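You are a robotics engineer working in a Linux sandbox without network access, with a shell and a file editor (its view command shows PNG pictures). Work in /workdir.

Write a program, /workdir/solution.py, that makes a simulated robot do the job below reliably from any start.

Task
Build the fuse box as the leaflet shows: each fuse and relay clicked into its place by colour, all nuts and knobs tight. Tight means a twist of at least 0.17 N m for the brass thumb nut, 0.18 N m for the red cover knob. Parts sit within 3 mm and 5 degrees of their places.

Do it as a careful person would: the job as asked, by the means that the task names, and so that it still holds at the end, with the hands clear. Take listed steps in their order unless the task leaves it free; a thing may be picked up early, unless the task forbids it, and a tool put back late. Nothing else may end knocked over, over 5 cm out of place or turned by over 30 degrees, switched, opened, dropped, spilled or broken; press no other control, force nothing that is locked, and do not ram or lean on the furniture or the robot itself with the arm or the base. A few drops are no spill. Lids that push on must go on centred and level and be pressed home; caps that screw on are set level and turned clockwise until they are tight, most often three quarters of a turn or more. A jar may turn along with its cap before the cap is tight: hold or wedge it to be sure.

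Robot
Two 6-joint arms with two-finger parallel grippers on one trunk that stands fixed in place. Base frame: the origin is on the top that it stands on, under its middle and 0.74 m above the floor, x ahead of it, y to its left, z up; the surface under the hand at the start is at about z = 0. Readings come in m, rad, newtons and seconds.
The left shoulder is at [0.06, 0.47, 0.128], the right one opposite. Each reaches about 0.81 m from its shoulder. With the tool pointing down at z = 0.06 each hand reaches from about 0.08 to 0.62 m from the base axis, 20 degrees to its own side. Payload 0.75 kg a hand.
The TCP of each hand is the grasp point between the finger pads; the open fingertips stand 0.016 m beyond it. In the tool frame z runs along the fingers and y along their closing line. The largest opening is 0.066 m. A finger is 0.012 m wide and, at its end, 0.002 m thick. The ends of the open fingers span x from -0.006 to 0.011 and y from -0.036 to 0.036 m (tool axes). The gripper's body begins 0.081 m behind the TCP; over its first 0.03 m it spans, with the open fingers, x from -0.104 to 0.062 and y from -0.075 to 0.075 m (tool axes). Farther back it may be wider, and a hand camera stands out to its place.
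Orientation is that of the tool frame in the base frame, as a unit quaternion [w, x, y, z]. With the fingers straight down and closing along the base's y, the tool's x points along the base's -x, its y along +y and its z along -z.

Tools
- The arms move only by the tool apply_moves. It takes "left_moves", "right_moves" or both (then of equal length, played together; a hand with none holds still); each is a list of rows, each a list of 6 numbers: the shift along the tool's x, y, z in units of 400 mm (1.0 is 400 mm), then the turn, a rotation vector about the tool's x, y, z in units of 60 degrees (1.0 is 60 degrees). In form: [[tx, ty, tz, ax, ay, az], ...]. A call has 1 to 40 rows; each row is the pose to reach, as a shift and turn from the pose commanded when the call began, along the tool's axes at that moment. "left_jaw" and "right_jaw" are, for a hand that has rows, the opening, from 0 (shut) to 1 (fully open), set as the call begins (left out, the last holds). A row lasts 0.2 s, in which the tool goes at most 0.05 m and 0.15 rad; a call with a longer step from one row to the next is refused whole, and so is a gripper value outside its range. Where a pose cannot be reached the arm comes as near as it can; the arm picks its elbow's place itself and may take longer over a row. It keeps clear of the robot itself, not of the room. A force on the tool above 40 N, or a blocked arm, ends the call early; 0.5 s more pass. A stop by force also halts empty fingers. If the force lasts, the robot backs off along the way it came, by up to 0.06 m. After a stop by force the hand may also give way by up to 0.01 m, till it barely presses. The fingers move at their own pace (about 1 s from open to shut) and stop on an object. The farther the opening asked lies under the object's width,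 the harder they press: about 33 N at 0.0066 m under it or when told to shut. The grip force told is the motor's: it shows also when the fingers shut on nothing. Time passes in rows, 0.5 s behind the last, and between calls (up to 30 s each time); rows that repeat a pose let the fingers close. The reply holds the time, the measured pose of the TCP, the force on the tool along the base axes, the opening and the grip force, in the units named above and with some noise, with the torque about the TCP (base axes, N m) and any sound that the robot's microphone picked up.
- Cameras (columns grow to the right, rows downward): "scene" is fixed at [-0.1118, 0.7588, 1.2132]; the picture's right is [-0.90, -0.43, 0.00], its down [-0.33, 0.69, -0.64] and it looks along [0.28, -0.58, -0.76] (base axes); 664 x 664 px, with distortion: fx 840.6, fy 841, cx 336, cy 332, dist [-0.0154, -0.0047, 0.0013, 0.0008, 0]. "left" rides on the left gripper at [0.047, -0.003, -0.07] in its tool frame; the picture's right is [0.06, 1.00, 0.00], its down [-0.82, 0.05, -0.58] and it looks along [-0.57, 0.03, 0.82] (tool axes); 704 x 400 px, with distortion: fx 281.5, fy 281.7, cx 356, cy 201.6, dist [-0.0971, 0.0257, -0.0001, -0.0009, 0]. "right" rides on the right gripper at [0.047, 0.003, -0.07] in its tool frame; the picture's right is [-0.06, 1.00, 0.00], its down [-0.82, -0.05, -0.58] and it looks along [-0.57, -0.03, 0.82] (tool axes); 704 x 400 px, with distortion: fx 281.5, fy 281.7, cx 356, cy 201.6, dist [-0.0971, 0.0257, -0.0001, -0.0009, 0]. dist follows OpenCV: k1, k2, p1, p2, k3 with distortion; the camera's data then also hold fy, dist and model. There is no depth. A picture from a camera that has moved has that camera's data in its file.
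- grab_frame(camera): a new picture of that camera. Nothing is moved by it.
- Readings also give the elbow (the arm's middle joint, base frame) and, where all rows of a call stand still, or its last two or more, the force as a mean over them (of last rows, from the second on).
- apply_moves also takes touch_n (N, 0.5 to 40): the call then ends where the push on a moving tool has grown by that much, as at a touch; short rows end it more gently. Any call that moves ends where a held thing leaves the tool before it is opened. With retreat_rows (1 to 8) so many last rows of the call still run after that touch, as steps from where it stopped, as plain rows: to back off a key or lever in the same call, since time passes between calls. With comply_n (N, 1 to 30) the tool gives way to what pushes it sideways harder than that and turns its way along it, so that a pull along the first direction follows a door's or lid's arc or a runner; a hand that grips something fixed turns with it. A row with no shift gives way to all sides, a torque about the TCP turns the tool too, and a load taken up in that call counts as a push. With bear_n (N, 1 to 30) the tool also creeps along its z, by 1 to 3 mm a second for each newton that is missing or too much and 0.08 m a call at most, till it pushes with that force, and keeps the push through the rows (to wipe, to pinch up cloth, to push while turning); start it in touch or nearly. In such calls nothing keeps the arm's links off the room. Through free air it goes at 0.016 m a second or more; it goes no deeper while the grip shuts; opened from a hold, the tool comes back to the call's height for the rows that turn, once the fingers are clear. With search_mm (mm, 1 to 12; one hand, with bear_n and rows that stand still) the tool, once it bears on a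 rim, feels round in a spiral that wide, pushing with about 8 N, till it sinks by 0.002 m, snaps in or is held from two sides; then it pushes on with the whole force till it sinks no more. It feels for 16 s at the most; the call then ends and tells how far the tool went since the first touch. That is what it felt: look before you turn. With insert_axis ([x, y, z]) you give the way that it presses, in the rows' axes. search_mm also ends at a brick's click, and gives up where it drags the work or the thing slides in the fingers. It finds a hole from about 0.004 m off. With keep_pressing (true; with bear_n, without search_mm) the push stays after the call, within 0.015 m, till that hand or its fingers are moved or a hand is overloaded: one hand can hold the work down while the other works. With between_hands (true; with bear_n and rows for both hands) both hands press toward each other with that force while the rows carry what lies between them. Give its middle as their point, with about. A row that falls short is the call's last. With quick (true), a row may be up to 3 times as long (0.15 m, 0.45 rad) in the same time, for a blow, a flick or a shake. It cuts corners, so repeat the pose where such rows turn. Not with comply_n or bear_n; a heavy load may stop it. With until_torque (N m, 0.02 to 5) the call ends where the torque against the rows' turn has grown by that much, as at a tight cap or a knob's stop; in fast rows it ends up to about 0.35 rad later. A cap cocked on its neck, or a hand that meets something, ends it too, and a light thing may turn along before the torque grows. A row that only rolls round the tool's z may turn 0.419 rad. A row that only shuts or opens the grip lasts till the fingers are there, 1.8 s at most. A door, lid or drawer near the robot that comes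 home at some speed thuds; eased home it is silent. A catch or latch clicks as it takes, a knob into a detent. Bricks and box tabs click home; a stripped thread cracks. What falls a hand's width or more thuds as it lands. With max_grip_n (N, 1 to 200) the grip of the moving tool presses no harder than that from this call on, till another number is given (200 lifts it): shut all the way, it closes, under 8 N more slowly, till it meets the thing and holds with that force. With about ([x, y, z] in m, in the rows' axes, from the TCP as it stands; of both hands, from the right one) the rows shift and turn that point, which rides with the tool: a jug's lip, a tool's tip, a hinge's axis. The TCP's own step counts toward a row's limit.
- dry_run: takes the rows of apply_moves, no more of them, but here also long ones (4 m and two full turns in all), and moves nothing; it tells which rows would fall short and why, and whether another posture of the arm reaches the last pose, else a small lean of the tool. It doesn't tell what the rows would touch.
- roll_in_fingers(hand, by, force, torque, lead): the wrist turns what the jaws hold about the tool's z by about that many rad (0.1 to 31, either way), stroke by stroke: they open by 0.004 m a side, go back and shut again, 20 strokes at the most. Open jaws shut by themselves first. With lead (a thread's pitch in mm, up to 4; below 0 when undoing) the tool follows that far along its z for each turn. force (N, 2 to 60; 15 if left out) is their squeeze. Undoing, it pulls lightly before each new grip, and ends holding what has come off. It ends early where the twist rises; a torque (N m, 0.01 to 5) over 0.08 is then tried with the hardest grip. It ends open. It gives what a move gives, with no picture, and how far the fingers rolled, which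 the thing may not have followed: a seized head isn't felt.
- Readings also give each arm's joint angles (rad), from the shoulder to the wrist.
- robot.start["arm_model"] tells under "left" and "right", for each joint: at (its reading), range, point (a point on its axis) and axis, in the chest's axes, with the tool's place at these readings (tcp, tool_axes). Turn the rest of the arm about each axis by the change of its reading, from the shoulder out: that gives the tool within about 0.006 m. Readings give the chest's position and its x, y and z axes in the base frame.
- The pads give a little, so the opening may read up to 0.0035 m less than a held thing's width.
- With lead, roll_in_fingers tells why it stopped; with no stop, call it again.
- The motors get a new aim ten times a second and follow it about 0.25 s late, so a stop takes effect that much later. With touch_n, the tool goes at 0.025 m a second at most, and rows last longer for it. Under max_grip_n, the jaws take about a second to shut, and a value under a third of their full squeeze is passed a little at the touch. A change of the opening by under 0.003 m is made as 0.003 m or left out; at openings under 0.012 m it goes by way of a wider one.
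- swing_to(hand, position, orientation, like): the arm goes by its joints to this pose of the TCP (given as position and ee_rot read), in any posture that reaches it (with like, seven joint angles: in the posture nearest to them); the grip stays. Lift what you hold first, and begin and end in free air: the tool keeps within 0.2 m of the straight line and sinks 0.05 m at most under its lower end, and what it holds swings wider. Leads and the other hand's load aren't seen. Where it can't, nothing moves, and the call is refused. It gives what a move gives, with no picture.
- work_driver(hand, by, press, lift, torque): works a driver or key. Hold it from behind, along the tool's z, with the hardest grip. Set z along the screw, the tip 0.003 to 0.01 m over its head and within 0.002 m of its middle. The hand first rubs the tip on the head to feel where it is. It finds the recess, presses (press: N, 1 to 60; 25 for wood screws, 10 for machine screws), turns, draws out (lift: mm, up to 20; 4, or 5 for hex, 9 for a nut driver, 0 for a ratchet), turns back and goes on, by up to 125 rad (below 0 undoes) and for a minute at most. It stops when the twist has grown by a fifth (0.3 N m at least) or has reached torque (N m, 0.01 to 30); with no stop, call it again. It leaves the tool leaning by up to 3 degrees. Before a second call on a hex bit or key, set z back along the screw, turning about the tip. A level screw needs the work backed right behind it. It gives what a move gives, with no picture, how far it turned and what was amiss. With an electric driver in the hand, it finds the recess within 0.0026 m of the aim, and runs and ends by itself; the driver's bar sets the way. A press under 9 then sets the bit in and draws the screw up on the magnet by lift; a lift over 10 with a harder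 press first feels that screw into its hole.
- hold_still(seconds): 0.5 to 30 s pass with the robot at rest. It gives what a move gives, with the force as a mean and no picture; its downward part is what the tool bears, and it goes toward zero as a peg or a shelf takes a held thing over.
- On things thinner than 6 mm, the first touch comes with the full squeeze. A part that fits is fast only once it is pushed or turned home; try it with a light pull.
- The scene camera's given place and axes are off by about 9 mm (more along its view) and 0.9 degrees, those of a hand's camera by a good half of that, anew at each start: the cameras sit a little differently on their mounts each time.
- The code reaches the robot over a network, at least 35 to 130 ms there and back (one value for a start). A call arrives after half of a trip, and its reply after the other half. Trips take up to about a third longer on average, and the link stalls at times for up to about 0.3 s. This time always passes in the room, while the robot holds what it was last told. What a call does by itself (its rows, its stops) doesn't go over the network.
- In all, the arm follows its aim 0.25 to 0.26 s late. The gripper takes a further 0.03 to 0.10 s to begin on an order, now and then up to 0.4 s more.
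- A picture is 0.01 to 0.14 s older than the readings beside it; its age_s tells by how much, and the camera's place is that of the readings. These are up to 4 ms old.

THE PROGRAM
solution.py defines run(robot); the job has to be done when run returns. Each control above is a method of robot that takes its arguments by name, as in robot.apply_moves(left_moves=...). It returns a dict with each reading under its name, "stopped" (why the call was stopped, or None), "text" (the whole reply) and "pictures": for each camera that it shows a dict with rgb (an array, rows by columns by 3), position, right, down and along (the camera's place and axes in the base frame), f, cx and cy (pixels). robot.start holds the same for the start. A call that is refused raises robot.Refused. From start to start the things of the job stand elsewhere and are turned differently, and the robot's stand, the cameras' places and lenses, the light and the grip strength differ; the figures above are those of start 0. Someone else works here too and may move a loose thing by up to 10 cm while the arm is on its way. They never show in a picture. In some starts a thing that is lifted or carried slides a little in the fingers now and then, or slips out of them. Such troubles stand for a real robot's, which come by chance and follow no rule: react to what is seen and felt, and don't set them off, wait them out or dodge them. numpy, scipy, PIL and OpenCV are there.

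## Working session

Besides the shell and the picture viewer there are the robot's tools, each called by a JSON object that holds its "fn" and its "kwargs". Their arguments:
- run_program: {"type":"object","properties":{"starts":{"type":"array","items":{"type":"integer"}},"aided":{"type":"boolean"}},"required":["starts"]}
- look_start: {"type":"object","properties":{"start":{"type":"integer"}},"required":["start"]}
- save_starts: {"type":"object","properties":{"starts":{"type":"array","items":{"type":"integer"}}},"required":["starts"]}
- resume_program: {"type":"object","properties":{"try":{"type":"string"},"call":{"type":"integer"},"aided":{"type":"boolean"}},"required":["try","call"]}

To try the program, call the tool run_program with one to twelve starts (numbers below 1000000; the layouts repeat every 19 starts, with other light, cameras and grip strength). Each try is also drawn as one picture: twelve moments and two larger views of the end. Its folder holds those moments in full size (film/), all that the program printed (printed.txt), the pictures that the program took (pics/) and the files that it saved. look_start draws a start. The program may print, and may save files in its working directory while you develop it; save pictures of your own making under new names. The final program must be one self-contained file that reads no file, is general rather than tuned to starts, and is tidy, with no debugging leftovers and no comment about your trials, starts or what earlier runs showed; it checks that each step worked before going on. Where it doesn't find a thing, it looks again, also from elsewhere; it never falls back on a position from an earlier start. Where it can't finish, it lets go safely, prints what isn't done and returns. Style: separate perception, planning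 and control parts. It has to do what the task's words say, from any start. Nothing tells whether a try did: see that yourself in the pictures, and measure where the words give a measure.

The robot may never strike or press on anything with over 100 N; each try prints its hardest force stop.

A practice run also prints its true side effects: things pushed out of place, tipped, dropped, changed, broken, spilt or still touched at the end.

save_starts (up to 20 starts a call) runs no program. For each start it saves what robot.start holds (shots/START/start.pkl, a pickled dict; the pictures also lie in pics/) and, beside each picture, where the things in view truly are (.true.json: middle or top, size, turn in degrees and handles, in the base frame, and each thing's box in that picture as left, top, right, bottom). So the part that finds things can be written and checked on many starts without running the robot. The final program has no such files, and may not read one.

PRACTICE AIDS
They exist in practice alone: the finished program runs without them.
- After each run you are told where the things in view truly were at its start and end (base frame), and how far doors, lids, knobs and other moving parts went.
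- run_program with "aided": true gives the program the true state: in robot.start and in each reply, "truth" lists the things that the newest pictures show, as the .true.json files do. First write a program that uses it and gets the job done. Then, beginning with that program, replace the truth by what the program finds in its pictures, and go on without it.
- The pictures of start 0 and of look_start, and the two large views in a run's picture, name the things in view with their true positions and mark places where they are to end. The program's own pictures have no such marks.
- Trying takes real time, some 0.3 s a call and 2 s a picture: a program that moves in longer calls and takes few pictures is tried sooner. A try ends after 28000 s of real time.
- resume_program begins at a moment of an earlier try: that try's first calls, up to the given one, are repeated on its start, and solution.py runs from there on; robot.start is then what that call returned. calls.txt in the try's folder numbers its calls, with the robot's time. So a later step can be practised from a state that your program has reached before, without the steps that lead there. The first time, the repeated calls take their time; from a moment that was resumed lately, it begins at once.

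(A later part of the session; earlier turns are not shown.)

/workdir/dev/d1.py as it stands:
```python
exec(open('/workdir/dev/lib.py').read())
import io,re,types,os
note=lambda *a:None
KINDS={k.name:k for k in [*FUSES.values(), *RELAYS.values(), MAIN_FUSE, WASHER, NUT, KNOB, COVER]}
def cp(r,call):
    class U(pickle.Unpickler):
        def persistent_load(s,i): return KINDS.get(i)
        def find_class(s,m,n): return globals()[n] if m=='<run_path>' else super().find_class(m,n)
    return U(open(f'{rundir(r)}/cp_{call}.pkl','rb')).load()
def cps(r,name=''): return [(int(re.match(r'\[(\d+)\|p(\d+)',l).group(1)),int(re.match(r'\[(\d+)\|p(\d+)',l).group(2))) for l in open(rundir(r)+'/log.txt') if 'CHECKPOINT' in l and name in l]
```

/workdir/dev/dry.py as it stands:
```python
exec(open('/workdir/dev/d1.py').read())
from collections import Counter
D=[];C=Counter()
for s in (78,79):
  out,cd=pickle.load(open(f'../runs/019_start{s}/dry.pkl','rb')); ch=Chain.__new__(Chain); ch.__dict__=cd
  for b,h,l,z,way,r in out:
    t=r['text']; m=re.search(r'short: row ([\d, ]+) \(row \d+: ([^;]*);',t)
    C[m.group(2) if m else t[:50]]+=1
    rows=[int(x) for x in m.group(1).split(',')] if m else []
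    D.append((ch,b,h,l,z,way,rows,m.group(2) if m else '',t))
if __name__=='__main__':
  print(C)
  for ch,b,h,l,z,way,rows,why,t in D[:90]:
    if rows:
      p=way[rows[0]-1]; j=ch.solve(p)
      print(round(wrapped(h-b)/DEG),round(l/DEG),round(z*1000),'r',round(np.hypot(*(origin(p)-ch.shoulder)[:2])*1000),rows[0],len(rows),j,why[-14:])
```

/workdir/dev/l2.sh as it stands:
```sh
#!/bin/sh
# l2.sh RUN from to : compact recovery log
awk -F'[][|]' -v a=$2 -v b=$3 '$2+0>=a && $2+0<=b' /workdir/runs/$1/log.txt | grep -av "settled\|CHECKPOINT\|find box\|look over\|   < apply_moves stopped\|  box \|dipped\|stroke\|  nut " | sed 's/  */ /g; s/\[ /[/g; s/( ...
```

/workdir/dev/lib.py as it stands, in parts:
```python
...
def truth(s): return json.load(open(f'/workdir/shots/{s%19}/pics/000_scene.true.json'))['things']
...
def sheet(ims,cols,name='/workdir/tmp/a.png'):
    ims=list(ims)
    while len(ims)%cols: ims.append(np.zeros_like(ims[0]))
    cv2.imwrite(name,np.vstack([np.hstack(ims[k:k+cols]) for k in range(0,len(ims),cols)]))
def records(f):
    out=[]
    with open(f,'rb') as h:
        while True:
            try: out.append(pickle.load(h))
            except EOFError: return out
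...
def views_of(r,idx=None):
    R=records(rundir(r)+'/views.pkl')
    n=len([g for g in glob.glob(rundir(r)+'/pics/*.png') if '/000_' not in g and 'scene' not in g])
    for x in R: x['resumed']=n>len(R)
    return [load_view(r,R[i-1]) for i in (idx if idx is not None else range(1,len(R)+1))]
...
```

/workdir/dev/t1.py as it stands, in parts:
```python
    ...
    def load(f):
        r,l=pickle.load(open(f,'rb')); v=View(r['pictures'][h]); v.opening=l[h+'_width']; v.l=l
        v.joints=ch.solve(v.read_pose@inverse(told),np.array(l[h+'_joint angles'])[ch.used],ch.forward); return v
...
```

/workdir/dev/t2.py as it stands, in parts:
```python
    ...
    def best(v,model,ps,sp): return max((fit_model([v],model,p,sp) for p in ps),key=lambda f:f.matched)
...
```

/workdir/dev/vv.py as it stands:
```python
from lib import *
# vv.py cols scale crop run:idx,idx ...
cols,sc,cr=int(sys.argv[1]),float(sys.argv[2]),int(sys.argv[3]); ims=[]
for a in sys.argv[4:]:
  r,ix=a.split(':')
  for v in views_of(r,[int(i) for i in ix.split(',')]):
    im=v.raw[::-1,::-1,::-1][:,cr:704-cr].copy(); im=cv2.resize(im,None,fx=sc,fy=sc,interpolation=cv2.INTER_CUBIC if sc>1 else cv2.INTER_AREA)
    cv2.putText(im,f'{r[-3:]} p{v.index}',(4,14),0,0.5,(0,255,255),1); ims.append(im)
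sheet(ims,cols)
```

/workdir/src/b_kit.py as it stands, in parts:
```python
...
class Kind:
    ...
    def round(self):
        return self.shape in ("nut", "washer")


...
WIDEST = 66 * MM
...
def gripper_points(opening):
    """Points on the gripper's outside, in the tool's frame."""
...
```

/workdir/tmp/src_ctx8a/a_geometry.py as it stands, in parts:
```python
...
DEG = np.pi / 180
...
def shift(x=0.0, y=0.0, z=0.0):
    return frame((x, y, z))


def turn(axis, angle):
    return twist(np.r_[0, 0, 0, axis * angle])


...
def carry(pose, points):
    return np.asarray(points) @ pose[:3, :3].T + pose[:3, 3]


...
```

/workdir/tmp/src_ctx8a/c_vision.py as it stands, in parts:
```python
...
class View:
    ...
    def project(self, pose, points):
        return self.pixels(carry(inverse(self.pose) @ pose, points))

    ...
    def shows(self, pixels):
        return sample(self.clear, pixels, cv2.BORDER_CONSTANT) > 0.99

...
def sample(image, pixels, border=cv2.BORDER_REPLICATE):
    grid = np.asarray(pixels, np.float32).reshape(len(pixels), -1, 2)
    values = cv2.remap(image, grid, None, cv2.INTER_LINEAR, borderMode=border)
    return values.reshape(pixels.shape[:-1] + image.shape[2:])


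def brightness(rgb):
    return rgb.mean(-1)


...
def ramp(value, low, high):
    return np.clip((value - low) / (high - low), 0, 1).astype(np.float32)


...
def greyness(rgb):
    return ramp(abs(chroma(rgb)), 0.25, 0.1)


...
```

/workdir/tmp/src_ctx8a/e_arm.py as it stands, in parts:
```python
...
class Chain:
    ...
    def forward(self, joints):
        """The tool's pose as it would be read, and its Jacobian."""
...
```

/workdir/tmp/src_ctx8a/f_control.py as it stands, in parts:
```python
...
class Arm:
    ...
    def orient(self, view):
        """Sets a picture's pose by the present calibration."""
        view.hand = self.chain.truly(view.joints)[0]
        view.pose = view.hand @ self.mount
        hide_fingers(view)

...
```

```bash
cd /workdir; for r in 90 91 96; do echo == $r; dev/l2.sh 021_start$r 0 2000 170 | grep -a -B3 "cannot be got at\|SHORT" | grep -av "^--" | head -12; done
```

```text
== 90
[123|p52|424s] discovered red fuse [57 -341 3.91] [-1. 0. 0.] 191 0.94 141
[123|p52|424s] discovered red fuse [225 -412 20] [-1. 0. 0.] 58 0.35 6
[123|p52|424s] discovered red fuse [66 -337 10] [-0. 0. -1.] 56 0.32 6
[129|p54|453s] SHORT row 32 (row 32: the arm would meet the robot's body; short by 0.003 m and 0.122 rad) [1.73 -0.46 2.52 -0.02 1.27 1.13]
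[130|p55|453s] discovered red fuse [57 -341 3.97] [-1. -0. -0.01] 189 0.9 126
[130|p55|453s] CORNERED the red fuse is out of reach
[130|p55|453s] SETBACK part 10 (red fuse) the red fuse cannot be got at
[140|p59|484s] discovered red fuse [57 -341 4.21] [-1. -0. -0.] 177 0.87 108
[140|p59|484s] discovered red fuse [58 -347 10] [0.01 0. -1. ] 61 0.35 7
[140|p59|484s] discovered red fuse [59 -341 14] [-0. 1. 0.] 56 0.32 5
[146|p61|503s] SHORT row 32 (row 32: the arm would meet the robot's body; short by 0.003 m and 0.14 rad) [1.73 -0.47 2.52 -0.02 1.27 1.11]
[147|p62|503s] discovered red fuse [57 -341 3.97] [-1. -0. -0.01] 187 0.89 122
== 91
[138|p59|482s] discovered red fuse [62 -311 5.19] [-1. -0. 0.] 172 0.92 146
[138|p59|482s] discovered red fuse [65 -315 10] [-0. -0. -1.] 67 0.32 7
[138|p59|482s] discovered red fuse [216 -413 20] [1. -0. 0.] 48 0.29 4
[142|p60|501s] SHORT row 10 (row 10: the arm would meet the robot's body; short by 0.002 m and 0.07 rad) [1.5 -0.63 2.61 -0.02 1.12 -0.93]
[145|p62|508s] discovered red fuse [61 -311 5.25] [-1. -0. -0.06] 184 0.88 135
[145|p62|508s] CORNERED the red fuse is out of reach
[145|p62|508s] DRAW right [0. 70 0.] 0 0
[147|p62|517s] SHORT row 4 (row 4: the arm would meet the robot's body; short by 0.008 m and 0.07 rad) [1.58 -0.47 2.65 -0.01 0.93 1.65]
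[164|p69|561s] discovered red fuse [61 -310 5.47] [-1. 0.01 -0.03] 172 0.83 120
[164|p69|561s] CORNERED the red fuse is out of reach
[164|p69|561s] DRAW right [0. 70 0.] 0 0
[166|p69|574s] SHORT row 4 (row 4: the arm would meet the robot's body; short by 0.008 m and 0.07 rad) [1.58 -0.47 2.65 -0.01 0.94 1.64]
== 96
[175|p57|457s] discovered orange fuse [24 -324 5.1 ] [-1. 0. -0.] 167 0.8 106
[175|p57|457s] discovered orange fuse [24 -324 14] [0. 1. -0.] 59 0.29 5
[175|p57|457s] discovered orange fuse [31 -321 10] [0. -0. -1.] 56 0.27 4
[177|p57|475s] SHORT row 11 (row 11: the arm would meet the robot's body; short by 0.003 m and 0.0 rad) [1.66 -0.54 2.62 0.01 1.08 -2.07]
[182|p59|479s] SHORT row 2 (row 2: the arm would meet the robot's body; short by 0.001 m and 0.052 rad) [1.67 -0.53 2.62 0.01 1.07 -2.01]
[183|p60|479s] discovered orange fuse [23 -325 4.39] [-1. 0. 0.] 187 0.89 148
[183|p60|479s] CORNERED the orange fuse is out of reach
[183|p60|479s] DRAW right [-18 67 0. ] 30 25
[185|p60|496s] SHORT row 1 (row 1: the arm would meet the robot's body; short by 0.001 m and 0.087 rad) [1.68 -0.54 2.62 0.01 1.07 -1.98]
[196|p64|521s] discovered orange fuse [24 -324 5.46] [-1. 0.02 0.01] 158 0.84 113
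[196|p64|521s] discovered orange fuse [28 -324 14] [-0. 1. 0.] 59 0.4 10
[196|p64|521s] discovered orange fuse [183 -192 43] [0.01 -0.03 -1. ] 43 0.31 4
```

```bash
cd /workdir/dev; cat > k6.py <<'E'
from d1 import *
F=cp('021_start91',cps('021_start91')[0][0]); seen=set()
for f in sorted(glob.glob('/workdir/runs/0[12]*/log.txt')):
  for l in open(f,errors='ignore'):
    if 'SHORT' in l:
        j=np.array([float(x) for x in l[l.rindex('[')+1:l.rindex(']')].split()]); k=tuple((j*5).round())
        if k in seen: continue
        seen.add(k); ch=F.hands.right.chain; pose=ch.forward(j)[0]; P=carry(pose,gripper_points(WIDEST))
        up=np.array([np.cos(j[0])*np.sin(j[1]),np.sin(j[0])*np.sin(j[1]),np.cos(j[1])])
        rel=P-ch.shoulder; t=np.clip(rel@up,0,.3); d=np.linalg.norm(rel-t[:,None]*up,axis=1); i=d.argmin()
        foot=np.linalg.norm(P-ch.shoulder*[1,1,0],axis=1)
        print(f.split('/')[-2],j,'foot',round(foot.min()*1000),gripper_points(WIDEST)[foot.argmin()]*1000,'arm',round(d[i]*1000),round(t[i]*1000),gripper_points(WIDEST)[i]*1000,l.split('(row')[1][3:40])
print(ch.limits)
E
python3 k6.py
```

```text
021_start90 [ 1.73 -0.46  2.52 -0.02  1.27  1.13] foot 134 [ 10. -35.  16.] arm 95 0 [ 21.9 -65.1 -54. ] : the arm would meet the robot's body
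021_start91 [ 1.5  -0.63  2.61 -0.02  1.12 -0.93] foot 140 [10. 35. 16.] arm 80 0 [ 35.  75. -81.] : the arm would meet the robot's body
021_start91 [ 1.58 -0.47  2.65 -0.01  0.93  1.65] foot 137 [-12.2  -45.32  -8.  ] arm 92 0 [  0. -75. -81.]  the arm would meet the robot's body;
021_start93 [-0.08 -0.65  2.57 -0.03  1.22 -1.63] foot 141 [-5. 35. 16.] arm 86 0 [-12.31  65.1  -54.  ]  the arm would meet the robot's body;
021_start96 [ 1.66 -0.54  2.62  0.01  1.08 -2.07] foot 134 [-6.8  37.58 10.  ] arm 78 0 [-35.  75. -81.] : the arm would meet the robot's body
[[-3.05  3.05]
 [-1.82  1.22]
 [ 0.03  3.11]
 [-3.05  3.05]
 [-1.83  2.2 ]
 [-3.05  3.05]]
```

```bash
cd /workdir; cat exp/dry.py | head -30; ls runs/020_start87; head -c 700 runs/020_start87/printed.txt; echo; dev/l2.sh 021_start93 0 1300 140 | grep -a "SETBACK\|SABOT\|laid\|DRAW\|CORNERED\|SHORT\|FAILED\|DONE\|RIGHTING\|grasp\|runaway" | sed -n 9,60p
```

```text
def run(robot):
    F = Fitter(robot); F.hands.begin(); rng = np.random.default_rng(5); out = []
    while len(out) < 900:
        arm = F.hands.arms[len(out) % 2]; side = np.sign(arm.chain.shoulder[1])
        b = rng.uniform(-.9, 1.2) * side; l = rng.uniform(-35, 35) * DEG * (rng.random() < .4); z = rng.choice([.02, .05, .09, .13, .2])
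        d = np.array([np.cos(b), np.sin(b), 0]); h = arm.chain.bearing(.2 * d) + rng.uniform(-2.7, 2.7)
        far = hand_pose(.25 * d + z * Z, h, l)
        line = [hand_pose(r * d + z * Z, h, l) for r in np.linspace(.24, .08, 33)]
        if arm.chain.ease(far) < 0: continue
        way = [arm.chain.between(arm.commanded, far, s) for s in np.linspace(0, 1, 8)[1:]] + line
        rows = (np.array([untwist(inverse(arm.commanded) @ p) for p in way]) / ROW_UNITS).tolist()
        try: r = robot.dry_run(**{arm.side + '_moves': rows})
        except robot.Refused as e: r = {'text': 'REF ' + str(e)}
        out.append((b, h, l, z, way, {k: v for k, v in r.items() if k not in ('truth', 'pictures')}))
    pickle.dump((out, [a.chain.__dict__ for a in F.hands.arms]), open('dry.pkl', 'wb'))
    arm = F.hands.right; sh = arm.chain.shoulder * [1, 1, 0]; d = unit(np.array([.3, -1, 0]))
    at = lambda r, z: hand_pose(sh + r * d + z * Z, .3, 0)
    arm.move(at(.25, .12), at(.25, .07))
    for o in (.066, .03):
        arm.open_to(o)
        print(o, robot.dry_run(right_moves=(np.array([untwist(inverse(arm.commanded) @ at(r, .07)) for r in np.arange(.2, .1, -.005)]) / ROW_UNITS).tolist())['text'][:60])
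    arm.move(at(.1, .07)); print({k: v for k, v in arm.reply.items() if 'short' in k or k == 'stopped'}, arm.reply['text'][-500:])
    print(P6(arm.reading), P6(arm.commanded))
    arm.play(np.zeros((2, 6))); print(P6(arm.reading), [k for k in arm.reply if 'short' in k])
    arm.move(at(.25, .12)); print(gap(at(.25, .12), arm.pose) * 1000, [k for k in arm.reply if 'short' in k])
calls.txt
dry.pkl
film
film.png
moves.pkl
pics
printed.txt
solution.py
0.066 right hand would fall short: row 11, 12, 13, 14, 15, 16, 17,
0.03 right hand would fall short: row 15, 16, 17, 18, 19, 20 (row
{'stopped': None} , -4.5, -0.2]
right_moment: [-0.11, -0.11, -0.01]
right_width: 0.0299
right_grip_force: 0.1
right_joint angles: [-1.278, -0.654, 0.0, 2.677, -0.003, 1.114, -1.576]
right_elbow: [0.021, -0.34, 0.402]
right hand out of reach, approached as far as the arm can: row 4 (row 4: the arm would meet the robot's body; short by 0.004 m and 0.0 rad)
right joints allow a turn about the tool's z of: [0.0, -1.396]
chest position: [0.0, 0.0, 0.1279]
chest axes: [[1.0, 0.0, 0.0], [0.0, 1.0, 0.0], [0.0, 0.0, 1.0]]
[  98.7 -599.9   71.7 -160.   -81.7  143.1] [  8
[158|p49|425s] SETBACK part 11 (yellow fuse) let fall on purpose
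[180|p58|507s] RIGHTING [-0.58 0.02 -0.81] right -95 0 0.039
[185|p58|521s] grasp yellow fuse tips [0.02 0.25 0.17] w 0.028 27
[188|p58|531s] laid yellow fuse [131 -128 14 0.4 114 0.4] lean -30 [-0.7, 1.8, -0.6]
[208|p66|598s] RIGHTING [-1. -0.01 -0.03] right 5 30 0.039
[213|p66|612s] grasp yellow fuse tips [-0.14 -0.12 0.52] w 0.028 26
[245|p69|674s] DONE part 11 (yellow fuse)
[252|p70|686s] grasp grey relay tips [-0.76 -0.71 0.86] w 0.0269 27
[256|p70|694s] SABOTAGE [293 -369 74 0.9 0.2 90]
[256|p70|694s] SETBACK part 6 (grey relay) let fall on purpose
[315|p96|979s] SHORT row 5 (row 5: the arm would meet the robot's body; short by 0.003 m and 0.122 rad) [-0.08 -0.65 2.57 -0.03 1.22 -1.63]
[323|p100|1018s] RIGHTING [-0.03 -0.06 -1. ] right -91 -20 0.038
[328|p100|1027s] grasp grey relay tips [0.38 -0.5 1.47] w 0.0283 26
[331|p100|1038s] laid grey relay [405 -560 20 -0.5 -114 -59] lean 43 [-3.1, 2.1, -1.6]
[516|p187|1939s] SETBACK part 6 (grey relay) the grey relay was not found
[677|p261|2727s] grasp grey relay tips [-1.09 -1.17 0.25] w 0.0273 27
[682|p262|2742s] SETBACK part 6 (grey relay) stopped in row 8 (right hand): the held thing left the tool; the commanded pose is now the meas
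[724|p281|2920s] CORNERED the grey relay is out of reach
[724|p281|2920s] SETBACK part 6 (grey relay) the grey relay cannot be got at
[728|p282|2949s] FAILED part 6 (grey relay) gave up on part 6 (grey relay)
[739|p283|2971s] grasp main fuse tips [-0.13 0.57 -0.31] w 0.0178 26
[743|p283|2979s] SABOTAGE [367 163 62 1.1 0.6 1.9]
[743|p283|2979s] SETBACK part 1 (main fuse) let fall on purpose
[766|p292|3044s] RIGHTING [-0.02 0.01 -1. ] left -176 -30 0.028999999999999998
[771|p292|3053s] grasp main fuse tips [0.17 0.41 -0.11] w 0.0178 27
[776|p293|3070s] laid main fuse [106 130 36 -0.3 -114 0.4] lean 33 [-1.0, 3.6, 0.5]
[796|p301|3127s] RIGHTING [0. 0.01 -1. ] left -19 -30 0.028999999999999998
[801|p301|3137s] grasp main fuse tips [0.53 -0.43 0.67] w 0.0178 26
[806|p302|3148s] laid main fuse [107 129 36 -0.5 -114 0.5] lean 35 [2.5, -2.3, 4.5]
[825|p310|3198s] RIGHTING [-0.01 -0. -1. ] left 165 -30 0.028999999999999998
[830|p310|3207s] grasp main fuse tips [-0.08 0.1 1.14] w 0.0178 27
[836|p311|3227s] laid main fuse [107 129 36 -0.6 -114 0.6] lean 35 [0.5, -1.5, 0.7]
[856|p319|3287s] RIGHTING [0.02 -0.01 -1. ] left 20 30 0.028999999999999998
[863|p319|3298s] grasp main fuse tips [0.49 0.22 0.06] w 0.0178 27
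[868|p320|3310s] laid main fuse [93 132 36 -0.4 114 -30] lean -36 [0.8, 0.2, -0.4]
[887|p328|3366s] RIGHTING [0.01 0.12 -0.99] left 130 -30 0.028999999999999998
[892|p328|3374s] grasp main fuse tips [-0.3 -0.15 1.51] w 0.0178 27
[898|p329|3393s] laid main fuse [107 129 35 -0.6 -114 0.7] lean 34 [-0.9, 3.8, -0.8]
[918|p337|3452s] RIGHTING [0.01 -0.01 -1. ] left -1 30 0.028999999999999998
[930|p337|3470s] grasp main fuse tips [0.39 0.56 -0.02] w 0.0178 27
[935|p338|3481s] laid main fuse [93 132 35 -0.6 114 -30] lean -35 [-0.6, 1.4, -1.3]
[938|p338|3486s] SETBACK part 1 (main fuse) it does not come to lie well
[961|p347|3553s] RIGHTING [0.02 -0. -1. ] left 151 -30 0.028999999999999998
[966|p347|3563s] grasp main fuse tips [0.24 -0.48 0.93] w 0.0178 27
[972|p348|3583s] laid main fuse [106 128 36 -0.6 -115 0.4] lean 34 [0.2, -1.7, 1.0]
[992|p356|3642s] RIGHTING [0. 0.08 -1. ] left 1 30 0.028999999999999998
[997|p356|3650s] grasp main fuse tips [0.16 -1.37 1.94] w 0.0178 27
[1002|p357|3661s] laid main fuse [93 132 35 -0.2 115 -30] lean -35 [0.2, -1.1, -1.2]
[1021|p365|3709s] RIGHTING [0.01 -0.01 -1. ] left 137 -30 0.028999999999999998
[1027|p365|3721s] grasp main fuse tips [0.04 0.42 0.51] w 0.0178 26
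[1033|p366|3740s] laid main fuse [107 130 36 -0.3 -114 0.1] lean 34 [-0.2, 2.0, 0.7]
[1053|p374|3798s] RIGHTING [0. 0.03 -1. ] left -3 30 0.028999999999999998
```

```bash
cd /workdir; dev/l2.sh 021_start93 256 372 120 | head -30; dev/l2.sh 021_start93 640 730 120 | tail -18; cd dev; python3 vv.py 3 0.8 110 021_start93:72,98,102,103,261,280
```

```text
[256|p70|694s] SABOTAGE [293 -369 74 0.9 0.2 90]
[256|p70|694s] SETBACK part 6 (grey relay) let fall on purpose
[274|p77|761s] discovered grey relay [502 -341 14] [0.03 0.02 -1. ] 222 0.79 138
[274|p77|761s] discovered grey relay [319 -375 25] [0.06 -0.06 1. ] 63 0.45 9
[280|p80|796s] discovered grey relay [316 -239 21] [0.45 0.23 0.86] 70 0.37 4
[292|p86|863s] discovered grey relay [199 -404 37 ] [0.25 0.95 -0.21] 102 0.34 10
[292|p86|863s] discovered grey relay [226 -240 24] [-0.13 0. 0.99] 97 0.43 10
[311|p95|958s] discovered grey relay [205 -461 25 ] [-0.11 0.05 0.99] 86 0.41 8
[311|p95|958s] discovered grey relay [250 -377 26] [0.07 1. 0.02] 97 0.31 7
[311|p95|958s] discovered grey relay [294 -359 30] [-0. 1. -0.] 61 0.26 4
[315|p96|979s] SHORT row 5 (row 5: the arm would meet the robot's body; short by 0.003 m and 0.122 rad) [-0.08 -0.65 2.5
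[319|p98|992s] discovered grey relay [226 -315 27] [-0.06 -0.07 -1. ] 139 0.77 65
[323|p100|1018s] locate grey relay [224 -314 41 -159 73 -41] [-0.52 1.49 1.49] 100 0.44
[323|p100|1018s] RIGHTING [-0.03 -0.06 -1. ] right -91 -20 0.038
[323|p100|1018s] room 0.0
[328|p100|1027s] grasp grey relay tips [0.38 -0.5 1.47] w 0.0283 26
[331|p100|1038s] laid grey relay [405 -560 20 -0.5 -114 -59] lean 43 [-3.1, 2.1, -1.6]
[340|p103|1056s] discovered grey relay [396 -543 13 ] [0. -0. 1.] 94 0.57 23
[352|p109|1115s] discovered grey relay [394 -542 11] [-1. 0. -0.] 110 0.42 20
[364|p115|1169s] discovered grey relay [392 -537 10] [-1. -0. -0.] 106 0.42 18
[364|p115|1169s] discovered grey relay [385 -513 13] [0. 1. -0.] 79 0.29 7
[664|p257|2668s] discovered grey relay [200 -458 30] [0. 1. -0.] 70 0.26 5
[670|p260|2696s] discovered grey relay [226 -438 27] [0.08 -0.02 1. ] 93 0.6 25
[670|p260|2696s] STEP part 6 (grey relay) right 0.0 180
[672|p261|2718s] locate grey relay [227 -434 14 -0. 0. 89] [0.29 2.69 0.01] 36 0.56
[672|p261|2718s] room 3.4
[677|p261|2727s] grasp grey relay tips [-1.09 -1.17 0.25] w 0.0273 27
[680|p262|2735s] slid? [-5.2 0.2 -5.7 -0.1 -5.9 0. ] 40 0.63 0.35
[680|p262|2735s] hold [-5.2 0.2 -5.7 -0.1 -5.9 0. ] 40 0.63
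[682|p262|2742s] SETBACK part 6 (grey relay) stopped in row 8 (right hand): the held thing left the tool; the commanded 
[693|p266|2764s] discovered grey relay [263 -76 43] [-0. 1. 0.] 123 0.44 24
[693|p266|2764s] discovered grey relay [352 -42 4.74] [0.12 0.99 0.01] 149 0.5 10
[693|p266|2764s] discovered grey relay [248 13 43] [-0. 1. -0.] 92 0.31 9
[712|p275|2864s] discovered grey relay [371 -44 31] [-0.03 -0.11 0.99] 133 0.68 16
[712|p275|2864s] discovered grey relay [479 -65 14] [0.07 -0.29 -0.96] 82 0.47 15
[724|p281|2920s] discovered grey relay [474 79 22] [-0.67 0.62 -0.41] 137 0.52 32
[724|p281|2920s] CORNERED the grey relay is out of reach
[724|p281|2920s] SETBACK part 6 (grey relay) the grey relay cannot be got at
[728|p282|2949s] FAILED part 6 (grey relay) gave up on part 6 (grey relay)
```

View /workdir/tmp/a.png

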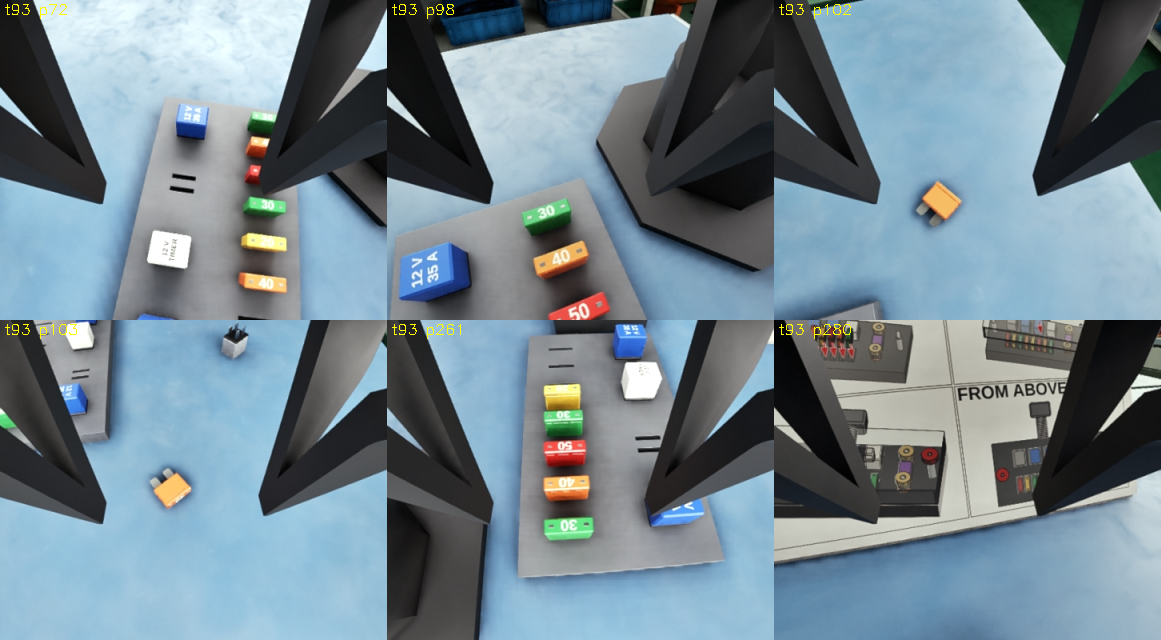

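```bash
cd /workdir/dev; sed -n '/^def tray_model/,$p' ../src/d_models.py; sed -n '/^def brightness/,/^def across/p' ../src/c_vision.py; python3 - <<'E'
from lib import *
for s in range(19):
    T=json.load(open(f'/workdir/shots/{s}/pics/000_scene.true.json'))['things']
    print([(t['centre'],t['size'],t['yaw']) for t in T if 'leaflet' in t['name']],end=' ')
print(sorted({t['name'] for t in T}))
E
python3 vv.py 4 0.55 0 022_start99:1,4,7,8,9,10,11,16
```

```text
def tray_model(eye):
    pins = [circle(np.r_[peg[:2], PEG_SIZE[2]], 2.4 * MM, any_step, 2, 12) for peg in PEGS]
    return [*slab_edges(TRAY_SIZE, eye, 5 * MM, 1), joined(pins)]


def propose_plate(view, size, middle, span, yaws, scales):
    patches = [(rectangle(0, 0, 0, *(size[:2] + margin)), weight)
               for margin, weight in ((14 * MM, -1), (0, 2), (-14 * MM, -1))]
    paleness = -np.minimum(abs(chroma(view.rgb)), 0.3).astype(np.float32)
    poses = propose(view, paleness, patches, np.r_[middle[:2], size[2]], span, yaws, scales, 2.5 * MM)
    return [pose @ shift(z=-size[2]) for pose in poses]


def propose_cover(view, middle, span, yaws, scales):
    lines = cv2.morphologyEx(redness(view.rgb), cv2.MORPH_TOPHAT, np.ones((9, 9)))
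    patches = [(rectangle(0, 0, 0, *(GASKET_SIZE[:2] + 4 * MM * weight)), weight) for weight in (1, -1)]
    return propose(view, np.minimum(lines, 25), patches, middle, span, yaws, scales, 2.5 * MM)


def sort_by_colour(views, poses, kinds):
    """Which of the kinds of block stands at each of the poses."""
    top = np.array(list(product((-0.25, 0.25), (-0.4, -0.25, 0.25, 0.4), [1]))) * kinds[0].size
    colours = np.array([np.median(np.vstack([view.colours(pose, top) for view in views]), 0)
                        for pose in poses])
    lightness = brightness(colours) / brightness(colours).max()

    def mismatch(kind):
        if kind.hue is None:
            return abs(chroma(colours)) + abs(lightness - (1 if kind is RELAYS["white"] else 0.8))
        return abs(chroma(colours) - 0.5 * np.exp(1j * kind.hue[0] * DEG))

    costs = np.nan_to_num([mismatch(kind) for kind in kinds]).T ** 2
    return [kinds[index] for index in linear_sum_assignment(costs)[1]]


def likeness_of(view, kind):
    """How much each pixel looks like a kind of part, from 0 to 1. Washers show by their rims."""
    if kind is WASHER:
        shade = np.log(view.rgb + 20)
        steepness = np.hypot(cv2.Sobel(shade, -1, 1, 0), cv2.Sobel(shade, -1, 0, 1)).max(-1)
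        return cv2.GaussianBlur(ramp(steepness, 0.06, 0.6), (0, 0), 1)
    if kind.hue is None:
        likeness = greyness(view.rgb) * ramp(brightness(view.rgb), 0, 255)
    else:
        likeness = tinted(*kind.hue, weak=0.1, strong=0.85)(view.rgb)
        likeness = cv2.morphologyEx(likeness, cv2.MORPH_CLOSE, np.ones((19 if kind.round else 5,) * 2))
    return cv2.morphologyEx(likeness, cv2.MORPH_OPEN, np.ones((5, 5)))


def rays_to_patches(view, likeness):
    """Rays through the middles of part-sized patches that stand out."""
    middles = []
    for least in np.arange(0.2, 0.95, 0.07):
        mask = cv2.morphologyEx(np.uint8(likeness * view.clear > least), cv2.MORPH_OPEN, np.ones((3, 3)))
        _, _, stats, centroids = cv2.connectedComponentsWithStats(mask)
        for area, middle in zip(stats[:, cv2.CC_STAT_AREA], centroids):
            if 60 < area < 4500 and all(np.hypot(*(middle - other)) > 5 for other in middles):
                middles.append(middle)
    return [view.ray(middle) for middle in middles]


def crossings(views, rays):
    """Points where the rays of two views nearly meet; the closest meetings first."""
    found, points = [], []
    for first, second in combinations(range(len(views)), 2):
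        eyes = np.array([origin(views[first].pose), origin(views[second].pose)])
        for pair in map(np.array, product(rays[first], rays[second])):
            lengths = np.linalg.lstsq(pair.T * [1, -1], eyes[1] - eyes[0], rcond=None)[0]
            ends = eyes + pair * lengths[:, None]
            found.append((np.linalg.norm(ends[0] - ends[1]), ends.mean(0)))
    for miss, point in sorted(found, key=lambda item: item[0]):
        if miss < 6 * MM and all(np.linalg.norm(point - other) > 3 * MM for other in points):
            points.append(point)
    return points


def stances_of(kind):
    """Rotations that cover all the ways that a part may lie."""
    rolls = [0] if kind.round else range(0, 180, 30)
    angles = [(yaw, tip, roll) for tip in range(0, 181, 30) for roll in rolls[:6 if tip % 180 else 1]
              for yaw in range(0, 360 if tip % 180 else 1 if kind.round else 180, 20)]
    return Rotation.from_euler("ZYZ", angles, degrees=True).as_matrix()


def rays_to_rings(view, likeness, middle):
    patches = [(spokes(24) * (diameter / 2 + weight * 0.7 * MM), weight)
               for diameter in (WASHER.size[0], WASHER.bore) for weight in (1, -1)]
    patches += [(spokes(24) * (7 + weight) * MM, -weight) for weight in (1, -1)]
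    return [unit(origin(pose) - origin(view.pose)) for height in (4 * MM, BOX_TOP)
            for pose in propose(view, likeness, patches, np.r_[middle[:2], height], 0.15, [0.0],
                                cell=0.7 * MM, count=10)]


def propose_parts(views, kind, middle, floor_at, is_possible):
    """For each of a few places, the poses in which a part best fills its colour in all views."""
    images = [likeness_of(view, kind) for view in views]
    rays = [rays_to_patches(view, image) + (rays_to_rings(view, image, middle) if kind is WASHER else [])
            for view, image in zip(views, images)]
    shells = ((1, 1), (0.47, 0.5), (0.74, -0.5), (1.4, -0.6)) if kind is WASHER else ((0.8, 1), (1.5, -0.6))
    stances, rated = np.tile(stances_of(kind), (2, 1, 1)), []
    skin = (Solid(shift(), kind.size, kind.round).points() - kind.middle) @ stances.transpose(0, 2, 1)
    for point in crossings(views, rays):
        middles = np.tile(point, (len(stances), 1))
        middles[:, 2] = floor_at(point) - skin[..., 2].min(1)
        if abs(point[2] - middles[0, 2]) > 35 * MM or not is_possible(middles[0]) and not is_possible(point):
            continue
        middles[len(stances) // 2:, 2] = np.maximum(point[2], middles[len(stances) // 2:, 2] - 5 * MM)
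        scores = 0.03 * abs(stances[:, 2]).max(1) ** 8
        for (view, image), (scale, weight) in product(zip(views, images), shells):
            pixels = view.project(shift(), middles[:, None] + scale * skin)
            scores += weight * np.where(view.shows(pixels), sample(image, pixels), 0.3).mean(1) / len(views)
        best = np.argsort(-scores)
        flat = [index for index in best if stances[index, 2, 2] < -0.99 and index < len(stances) // 2]
        rated.append((scores.max(), point, [frame(middles[index], stances[index]) @ frame(-kind.middle)
                                            for index in [*best[:10], *flat]]))
    places, proposals = [], []
    for _, point, poses in sorted(rated, key=lambda item: -item[0]):
        if all(np.hypot(*(point - place)[:2]) > 6 * MM for place in places):
            places.append(point)
            proposals.append(poses)
    return proposals[:10 if kind is WASHER else 4]


def fits_any_way_up(views, kind, guesses):
    """The best fit near the guesses, and fits that are turned by quarter turns from there."""
    model = model_of(kind, upright=False)
    rough = best_fit(views, model, guesses, spread_of(2.5, 2.5, 7, 7)).pose
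    rough = best_fit(views, model, [rough @ twist(step) for step in np.vstack([np.eye(6), -np.eye(6)])
                                    * spread_of(1, 1, 12, 12)], spread_of(1.5, 1.5, 5, 5)).pose
    tips = [turn(Y, quarter * np.pi / 2) for quarter in range(4)] + [turn(X, side * np.pi / 2) for side in (-1, 1)]
    middle = frame(kind.middle + HUB / 2 * Z * bool(kind.hub))
    return [fit_model(views, model, rough @ middle @ tip @ turn(Z, yaw) @ inverse(middle), spread_of(1.5, 1.5, 5, 5))
            for tip, yaw in product(tips[:1 if kind is WASHER else 6], [0] if kind.round else [0, np.pi / 2])]


def fit_at_rest(views, kind, pose, floor):
    """A fit of a part that lies flat on a floor, on the side that is nearest to it in the pose."""
    if kind.round:
        pose = pose @ turn(Z, np.arctan2(pose[2, 1], pose[2, 0]))
    axis = abs(pose[2, :3]).argmax()
    tipped = Rotation.align_vectors([Z], [pose[:3, axis] * np.sign(pose[2, axis])])[0].as_matrix()
    middle = np.r_[carry(pose, kind.middle)[:2], floor + kind.size[axis] / 2]
    spread = np.roll(spread_of(1.5, 0.7, 0.6, 4).reshape(2, 3), axis + 1, 1).ravel()
    return fit_model(views, model_of(kind, upright=False),
                     frame(middle, tipped @ pose[:3, :3]) @ frame(-kind.middle), spread)


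def is_coppery(views, pose):
    """Whether what looks like a washer has the colour of copper, brass or a knob."""
    colours = np.vstack([view.colours(pose, 7 * MM * spokes(12)) for view in views])
    return tinted(25, 30, 0.3, 0.5)(colours).sum() > 0.5 * len(colours)


def washers_at_pegs(tray):
    """Poses of a washer that lies on a peg's shoulder or leans against it."""
    leaning = shift(*mm(12, 0, -3.7)) @ turn(Y, 34 * DEG)
    return [tray @ frame(peg) @ stance for peg in PEGS
            for stance in [shift()] + [turn(Z, angle * DEG) @ leaning for angle in range(0, 360, 20)]]


def brightness(rgb):
    return rgb.mean(-1)


def chroma(rgb):
    """Colour as a complex number: its angle is the hue, its size the saturation."""
    red, green, blue = np.moveaxis(rgb, -1, 0)
    return (red - (green + blue) / 2 + 0.866j * (green - blue)) / (rgb.max(-1) + 12)


def ramp(value, low, high):
    return np.clip((value - low) / (high - low), 0, 1).astype(np.float32)


def tinted(hue, width, weak=0.12, strong=0.3):
    """A measure from 0 to 1 of how well colours match a hue (degrees)."""
    def likeness(rgb):
        colour = chroma(rgb) * np.exp(-1j * hue * DEG)
        return ramp(abs(colour), weak, strong) * ramp(abs(np.angle(colour)) / DEG, 2 * width, width)
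    return likeness


def greyness(rgb):
    return ramp(abs(chroma(rgb)), 0.25, 0.1)


def redness(rgb):
    return rgb[..., 0] - rgb[..., 1:].mean(-1)


def across(values, pixels):
[] [] [] [] [] [] [] [] [] [] [] [] [] [] [] [] [] [] [] ['blue power relay', 'clear cover', 'flat washer', 'fuse box body', 'green blade fuse', 'grey power relay', 'main fuse', 'orange blade fuse', 'red blade fuse', 'yellow blade fuse']
```

View /workdir/tmp/a.png

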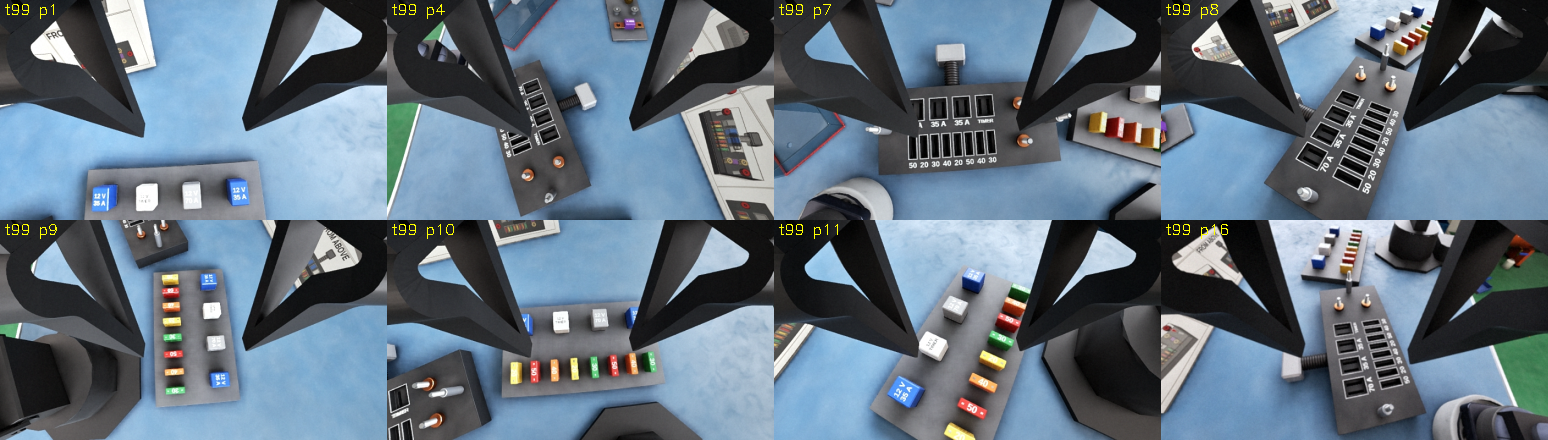

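```bash
cd /workdir/dev; python3 - <<'E'
from lib import *
seen={}
for r in sorted(glob.glob('/workdir/runs/0[12]*/truth.pkl')):
    s=int(r.split('start')[1].split('/')[0])%19
    for c,p,T in records(r)[:60]:
        for t in T:
            if 'leaflet' in t['name'] and s not in seen: seen[s]=t
for s in sorted(seen): print(s,seen[s]['centre'],seen[s]['size'],seen[s]['yaw'])
sheet([cv2.resize(cv2.imread(f'/workdir/shots/{s}/pics/000_scene.png')[60:460,60:560],None,fx=.8,fy=.8,interpolation=cv2.INTER_AREA) for s in (1,4,9)],3)
E
```

```text
(no output)
```

View /workdir/tmp/a.png

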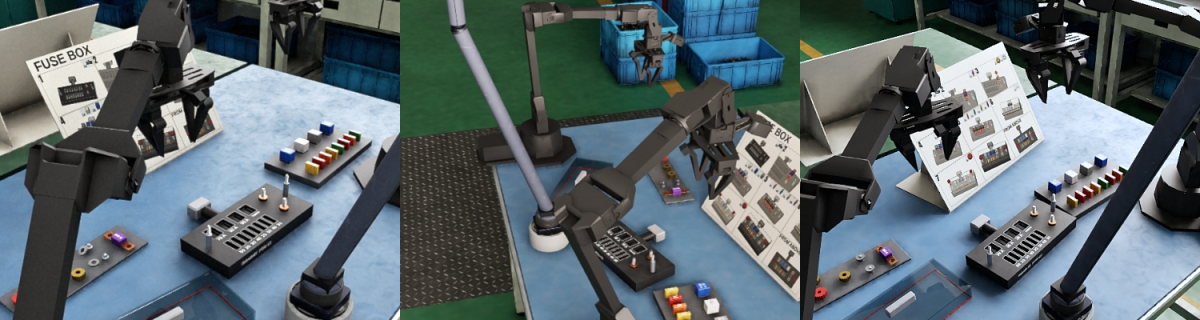

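```bash
cd /workdir/dev; sed -n 8,72p ../src/c_vision.py; cat > k7.py <<'E'
from d1 import *
def outline(width,lean,grow):
    foot=[(-grow,y,0) for y in np.linspace(-width/2,width/2,9)] if grow>0 else [(-grow*np.sin(lean),y,-grow*np.cos(lean)) for y in np.linspace(-width/2-grow,width/2+grow,9)]
    sides=[(h*np.sin(lean),s*(width/2+grow),h*np.cos(lean)) for h in (.02,.05,.08,.11) for s in (-1,1)]
    return np.array(foot+sides)
def find(views,width,lean,xs,ys,yaws):
    grid=np.array(list(product(xs,ys,[0]))); best=(-1e9,)
    ims=[v.pale for v in views]
    for yaw in yaws:
        sc=0
        for v,im in zip(views,ims):
            px=[v.project(shift(),grid[:,None]+carry(turn(Z,yaw),outline(width,lean,g))) for g in (-.007,.007)]
            sc=sc+((sample(im,px[0])-sample(im,px[1]))*v.shows(px[0])*v.shows(px[1])).sum(1)
        if sc.max()>best[0]: best=(sc.max(),grid[sc.argmax()],yaw)
    return best
ims=[]
for r in sorted(glob.glob('/workdir/runs/022_*')):
    c,p=cps(r)[0]; F=cp(r,c); vs=views_of(r,[5,6,7,8,10,11,12,16,17,18,p-3,p-2,p-1,p])
    for v in vs: (F.hands.left if v.side=='left' else F.hands.right).orient(v); v.pale=cv2.blur(greyness(v.rgb)*ramp(brightness(v.rgb),60,140),(3,3))
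    t=time.time(); b=find(vs,.38,25*DEG,np.arange(.4,.6,.01),np.arange(-.35,.1,.01),np.arange(-24,25,3)*DEG); t=time.time()-t
    fine=max(((*find(vs,w,l*DEG,b[1][0]+np.arange(-3,4)*.004,b[1][1]+np.arange(-6,7)*.004,b[2]+np.arange(-2,3)*DEG),w,l) for w in (.34,.355,.37,.385,.4,.415) for l in (18,22,26,30)),key=lambda a:a[0])
    print(r[-3:],round(b[0],1),b[1][:2],round(b[2]/DEG),round(t,1),'|',round(fine[0],1),fine[1][:2],round(fine[2]/DEG),fine[3:])
E
OMP_NUM_THREADS=1 python3 k7.py
```

```text
class View:
    """A picture with its lens, its camera's pose and the pixels that no finger hides."""

    def __init__(self, picture):
        self.rgb = cv2.GaussianBlur(np.asarray(picture["rgb"], np.float32), (0, 0), 0.7)
        self.focal = np.array([picture["f"], picture.get("fy", picture["f"])], float)
        self.centre = np.array([picture["cx"], picture["cy"]], float) - 0.5
        self.distortion = np.array(picture.get("dist", np.zeros(5)), float)
        axes = np.column_stack([picture["right"], picture["down"], picture["along"]])
        self.pose = frame(picture["position"], Rotation.from_matrix(axes).as_matrix())
        self.clear = np.ones(self.rgb.shape[:2], np.float32)
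        self.joints = self.hand = self.opening = None

    def pixels(self, points):
        """Pixels of points in the camera's frame."""
        flat = np.clip(points[..., :2] / np.maximum(points[..., 2:], 1e-4), -3, 3)
        x, y = flat[..., 0], flat[..., 1]
        k1, k2, p1, p2 = self.distortion[:4]
        r2 = np.minimum(x * x + y * y, 3.0)
        radial = 1 + r2 * (k1 + k2 * r2)
        bent = np.stack([x * radial + 2 * p1 * x * y + p2 * (r2 + 2 * x * x),
                         y * radial + 2 * p2 * x * y + p1 * (r2 + 2 * y * y)], -1)
        return bent * self.focal + self.centre

    def project(self, pose, points):
        return self.pixels(carry(inverse(self.pose) @ pose, points))

    def ray(self, pixel):
        flat = cv2.undistortPoints(np.reshape((pixel - self.centre) / self.focal, (1, 1, 2)),
                                   np.eye(3), self.distortion).ravel()
        return unit(self.pose[:3, :3] @ np.r_[flat, 1])

    def shows(self, pixels):
        return sample(self.clear, pixels, cv2.BORDER_CONSTANT) > 0.99

    def hide(self, pose, outline, margin=7):
        """Marks what lies behind a closed outline as hidden."""
        outline = np.asarray(outline)
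        dense = np.linspace(outline, np.roll(outline, -1, 0), 12, axis=1).reshape(-1, 3)
        polygon = [np.round(self.project(pose, dense)).astype(np.int32)]
        cv2.fillPoly(self.clear, polygon, 0)
        cv2.polylines(self.clear, polygon, True, 0, margin)

    def hide_glare(self):
        glare = cv2.erode((self.rgb.min(-1) > 200).astype(np.uint8), np.ones((13, 13)))
        self.clear[cv2.dilate(glare, np.ones((21, 21))) > 0] = 0

    def colours(self, pose, points):
        """Colours of those of the points that are in sight."""
        pixels = self.project(pose, points)
        return sample(self.rgb, pixels)[self.shows(pixels)]

    def plan(self, image, middle, span, cell):
        """The image laid on the level plane through middle, and the plane's points."""
        steps = np.arange(-span, span + cell / 2, cell)
        points = np.stack(np.meshgrid(steps, steps, [0.0]), -1)[:, :, 0] + middle
        pixels = self.project(np.eye(4), points)
        return sample(image, pixels), self.shows(pixels), points


def sample(image, pixels, border=cv2.BORDER_REPLICATE):
    grid = np.asarray(pixels, np.float32).reshape(len(pixels), -1, 2)
    values = cv2.remap(image, grid, None, cv2.INTER_LINEAR, borderMode=border)
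    return values.reshape(pixels.shape[:-1] + image.shape[2:])

100 17.0 [ 0.53 -0.1 ] -3 0.5 | 21.2 [ 0.53 -0.12] -1 (0.34, 18)
102 34.2 [ 0.45 -0.07] 6 0.5 | 37.1 [ 0.45 -0.09] 7 (0.34, 30)
103 33.5 [ 0.49 -0.19] 9 0.5 | 36.1 [ 0.49 -0.18] 9 (0.355, 30)
104 31.5 [ 0.46 -0.21] 12 0.5 | 36.1 [ 0.45 -0.19] 13 (0.355, 30)
105 30.5 [ 0.49 -0.04] -3 0.5 | 34.7 [ 0.49 -0.04] -4 (0.355, 30)
107 35.8 [ 0.44 -0.28] -15 0.5 | 42.4 [ 0.44 -0.26] -15 (0.415, 18)
115 17.3 [ 0.52 -0.22] 0 0.5 | 20.9 [ 0.52 -0.21] -1 (0.415, 30)
116 23.6 [ 0.43 -0.21] -9 0.5 | 29.1 [ 0.42 -0.23] -7 (0.355, 30)
120 34.7 [ 0.46 -0.08] 0 0.6 | 46.1 [ 0.45 -0.06] 0 (0.34, 30)
125 33.7 [ 0.46 -0.29] -12 0.5 | 36.1 [ 0.46 -0.29] -12 (0.385, 30)
t98 31.6 [ 0.5  -0.19] -3 0.5 | 35.1 [ 0.5  -0.21] -3 (0.34, 26)
t99 19.2 [ 0.45 -0.07] 12 0.5 | 22.5 [ 0.45 -0.09] 12 (0.34, 30)
```

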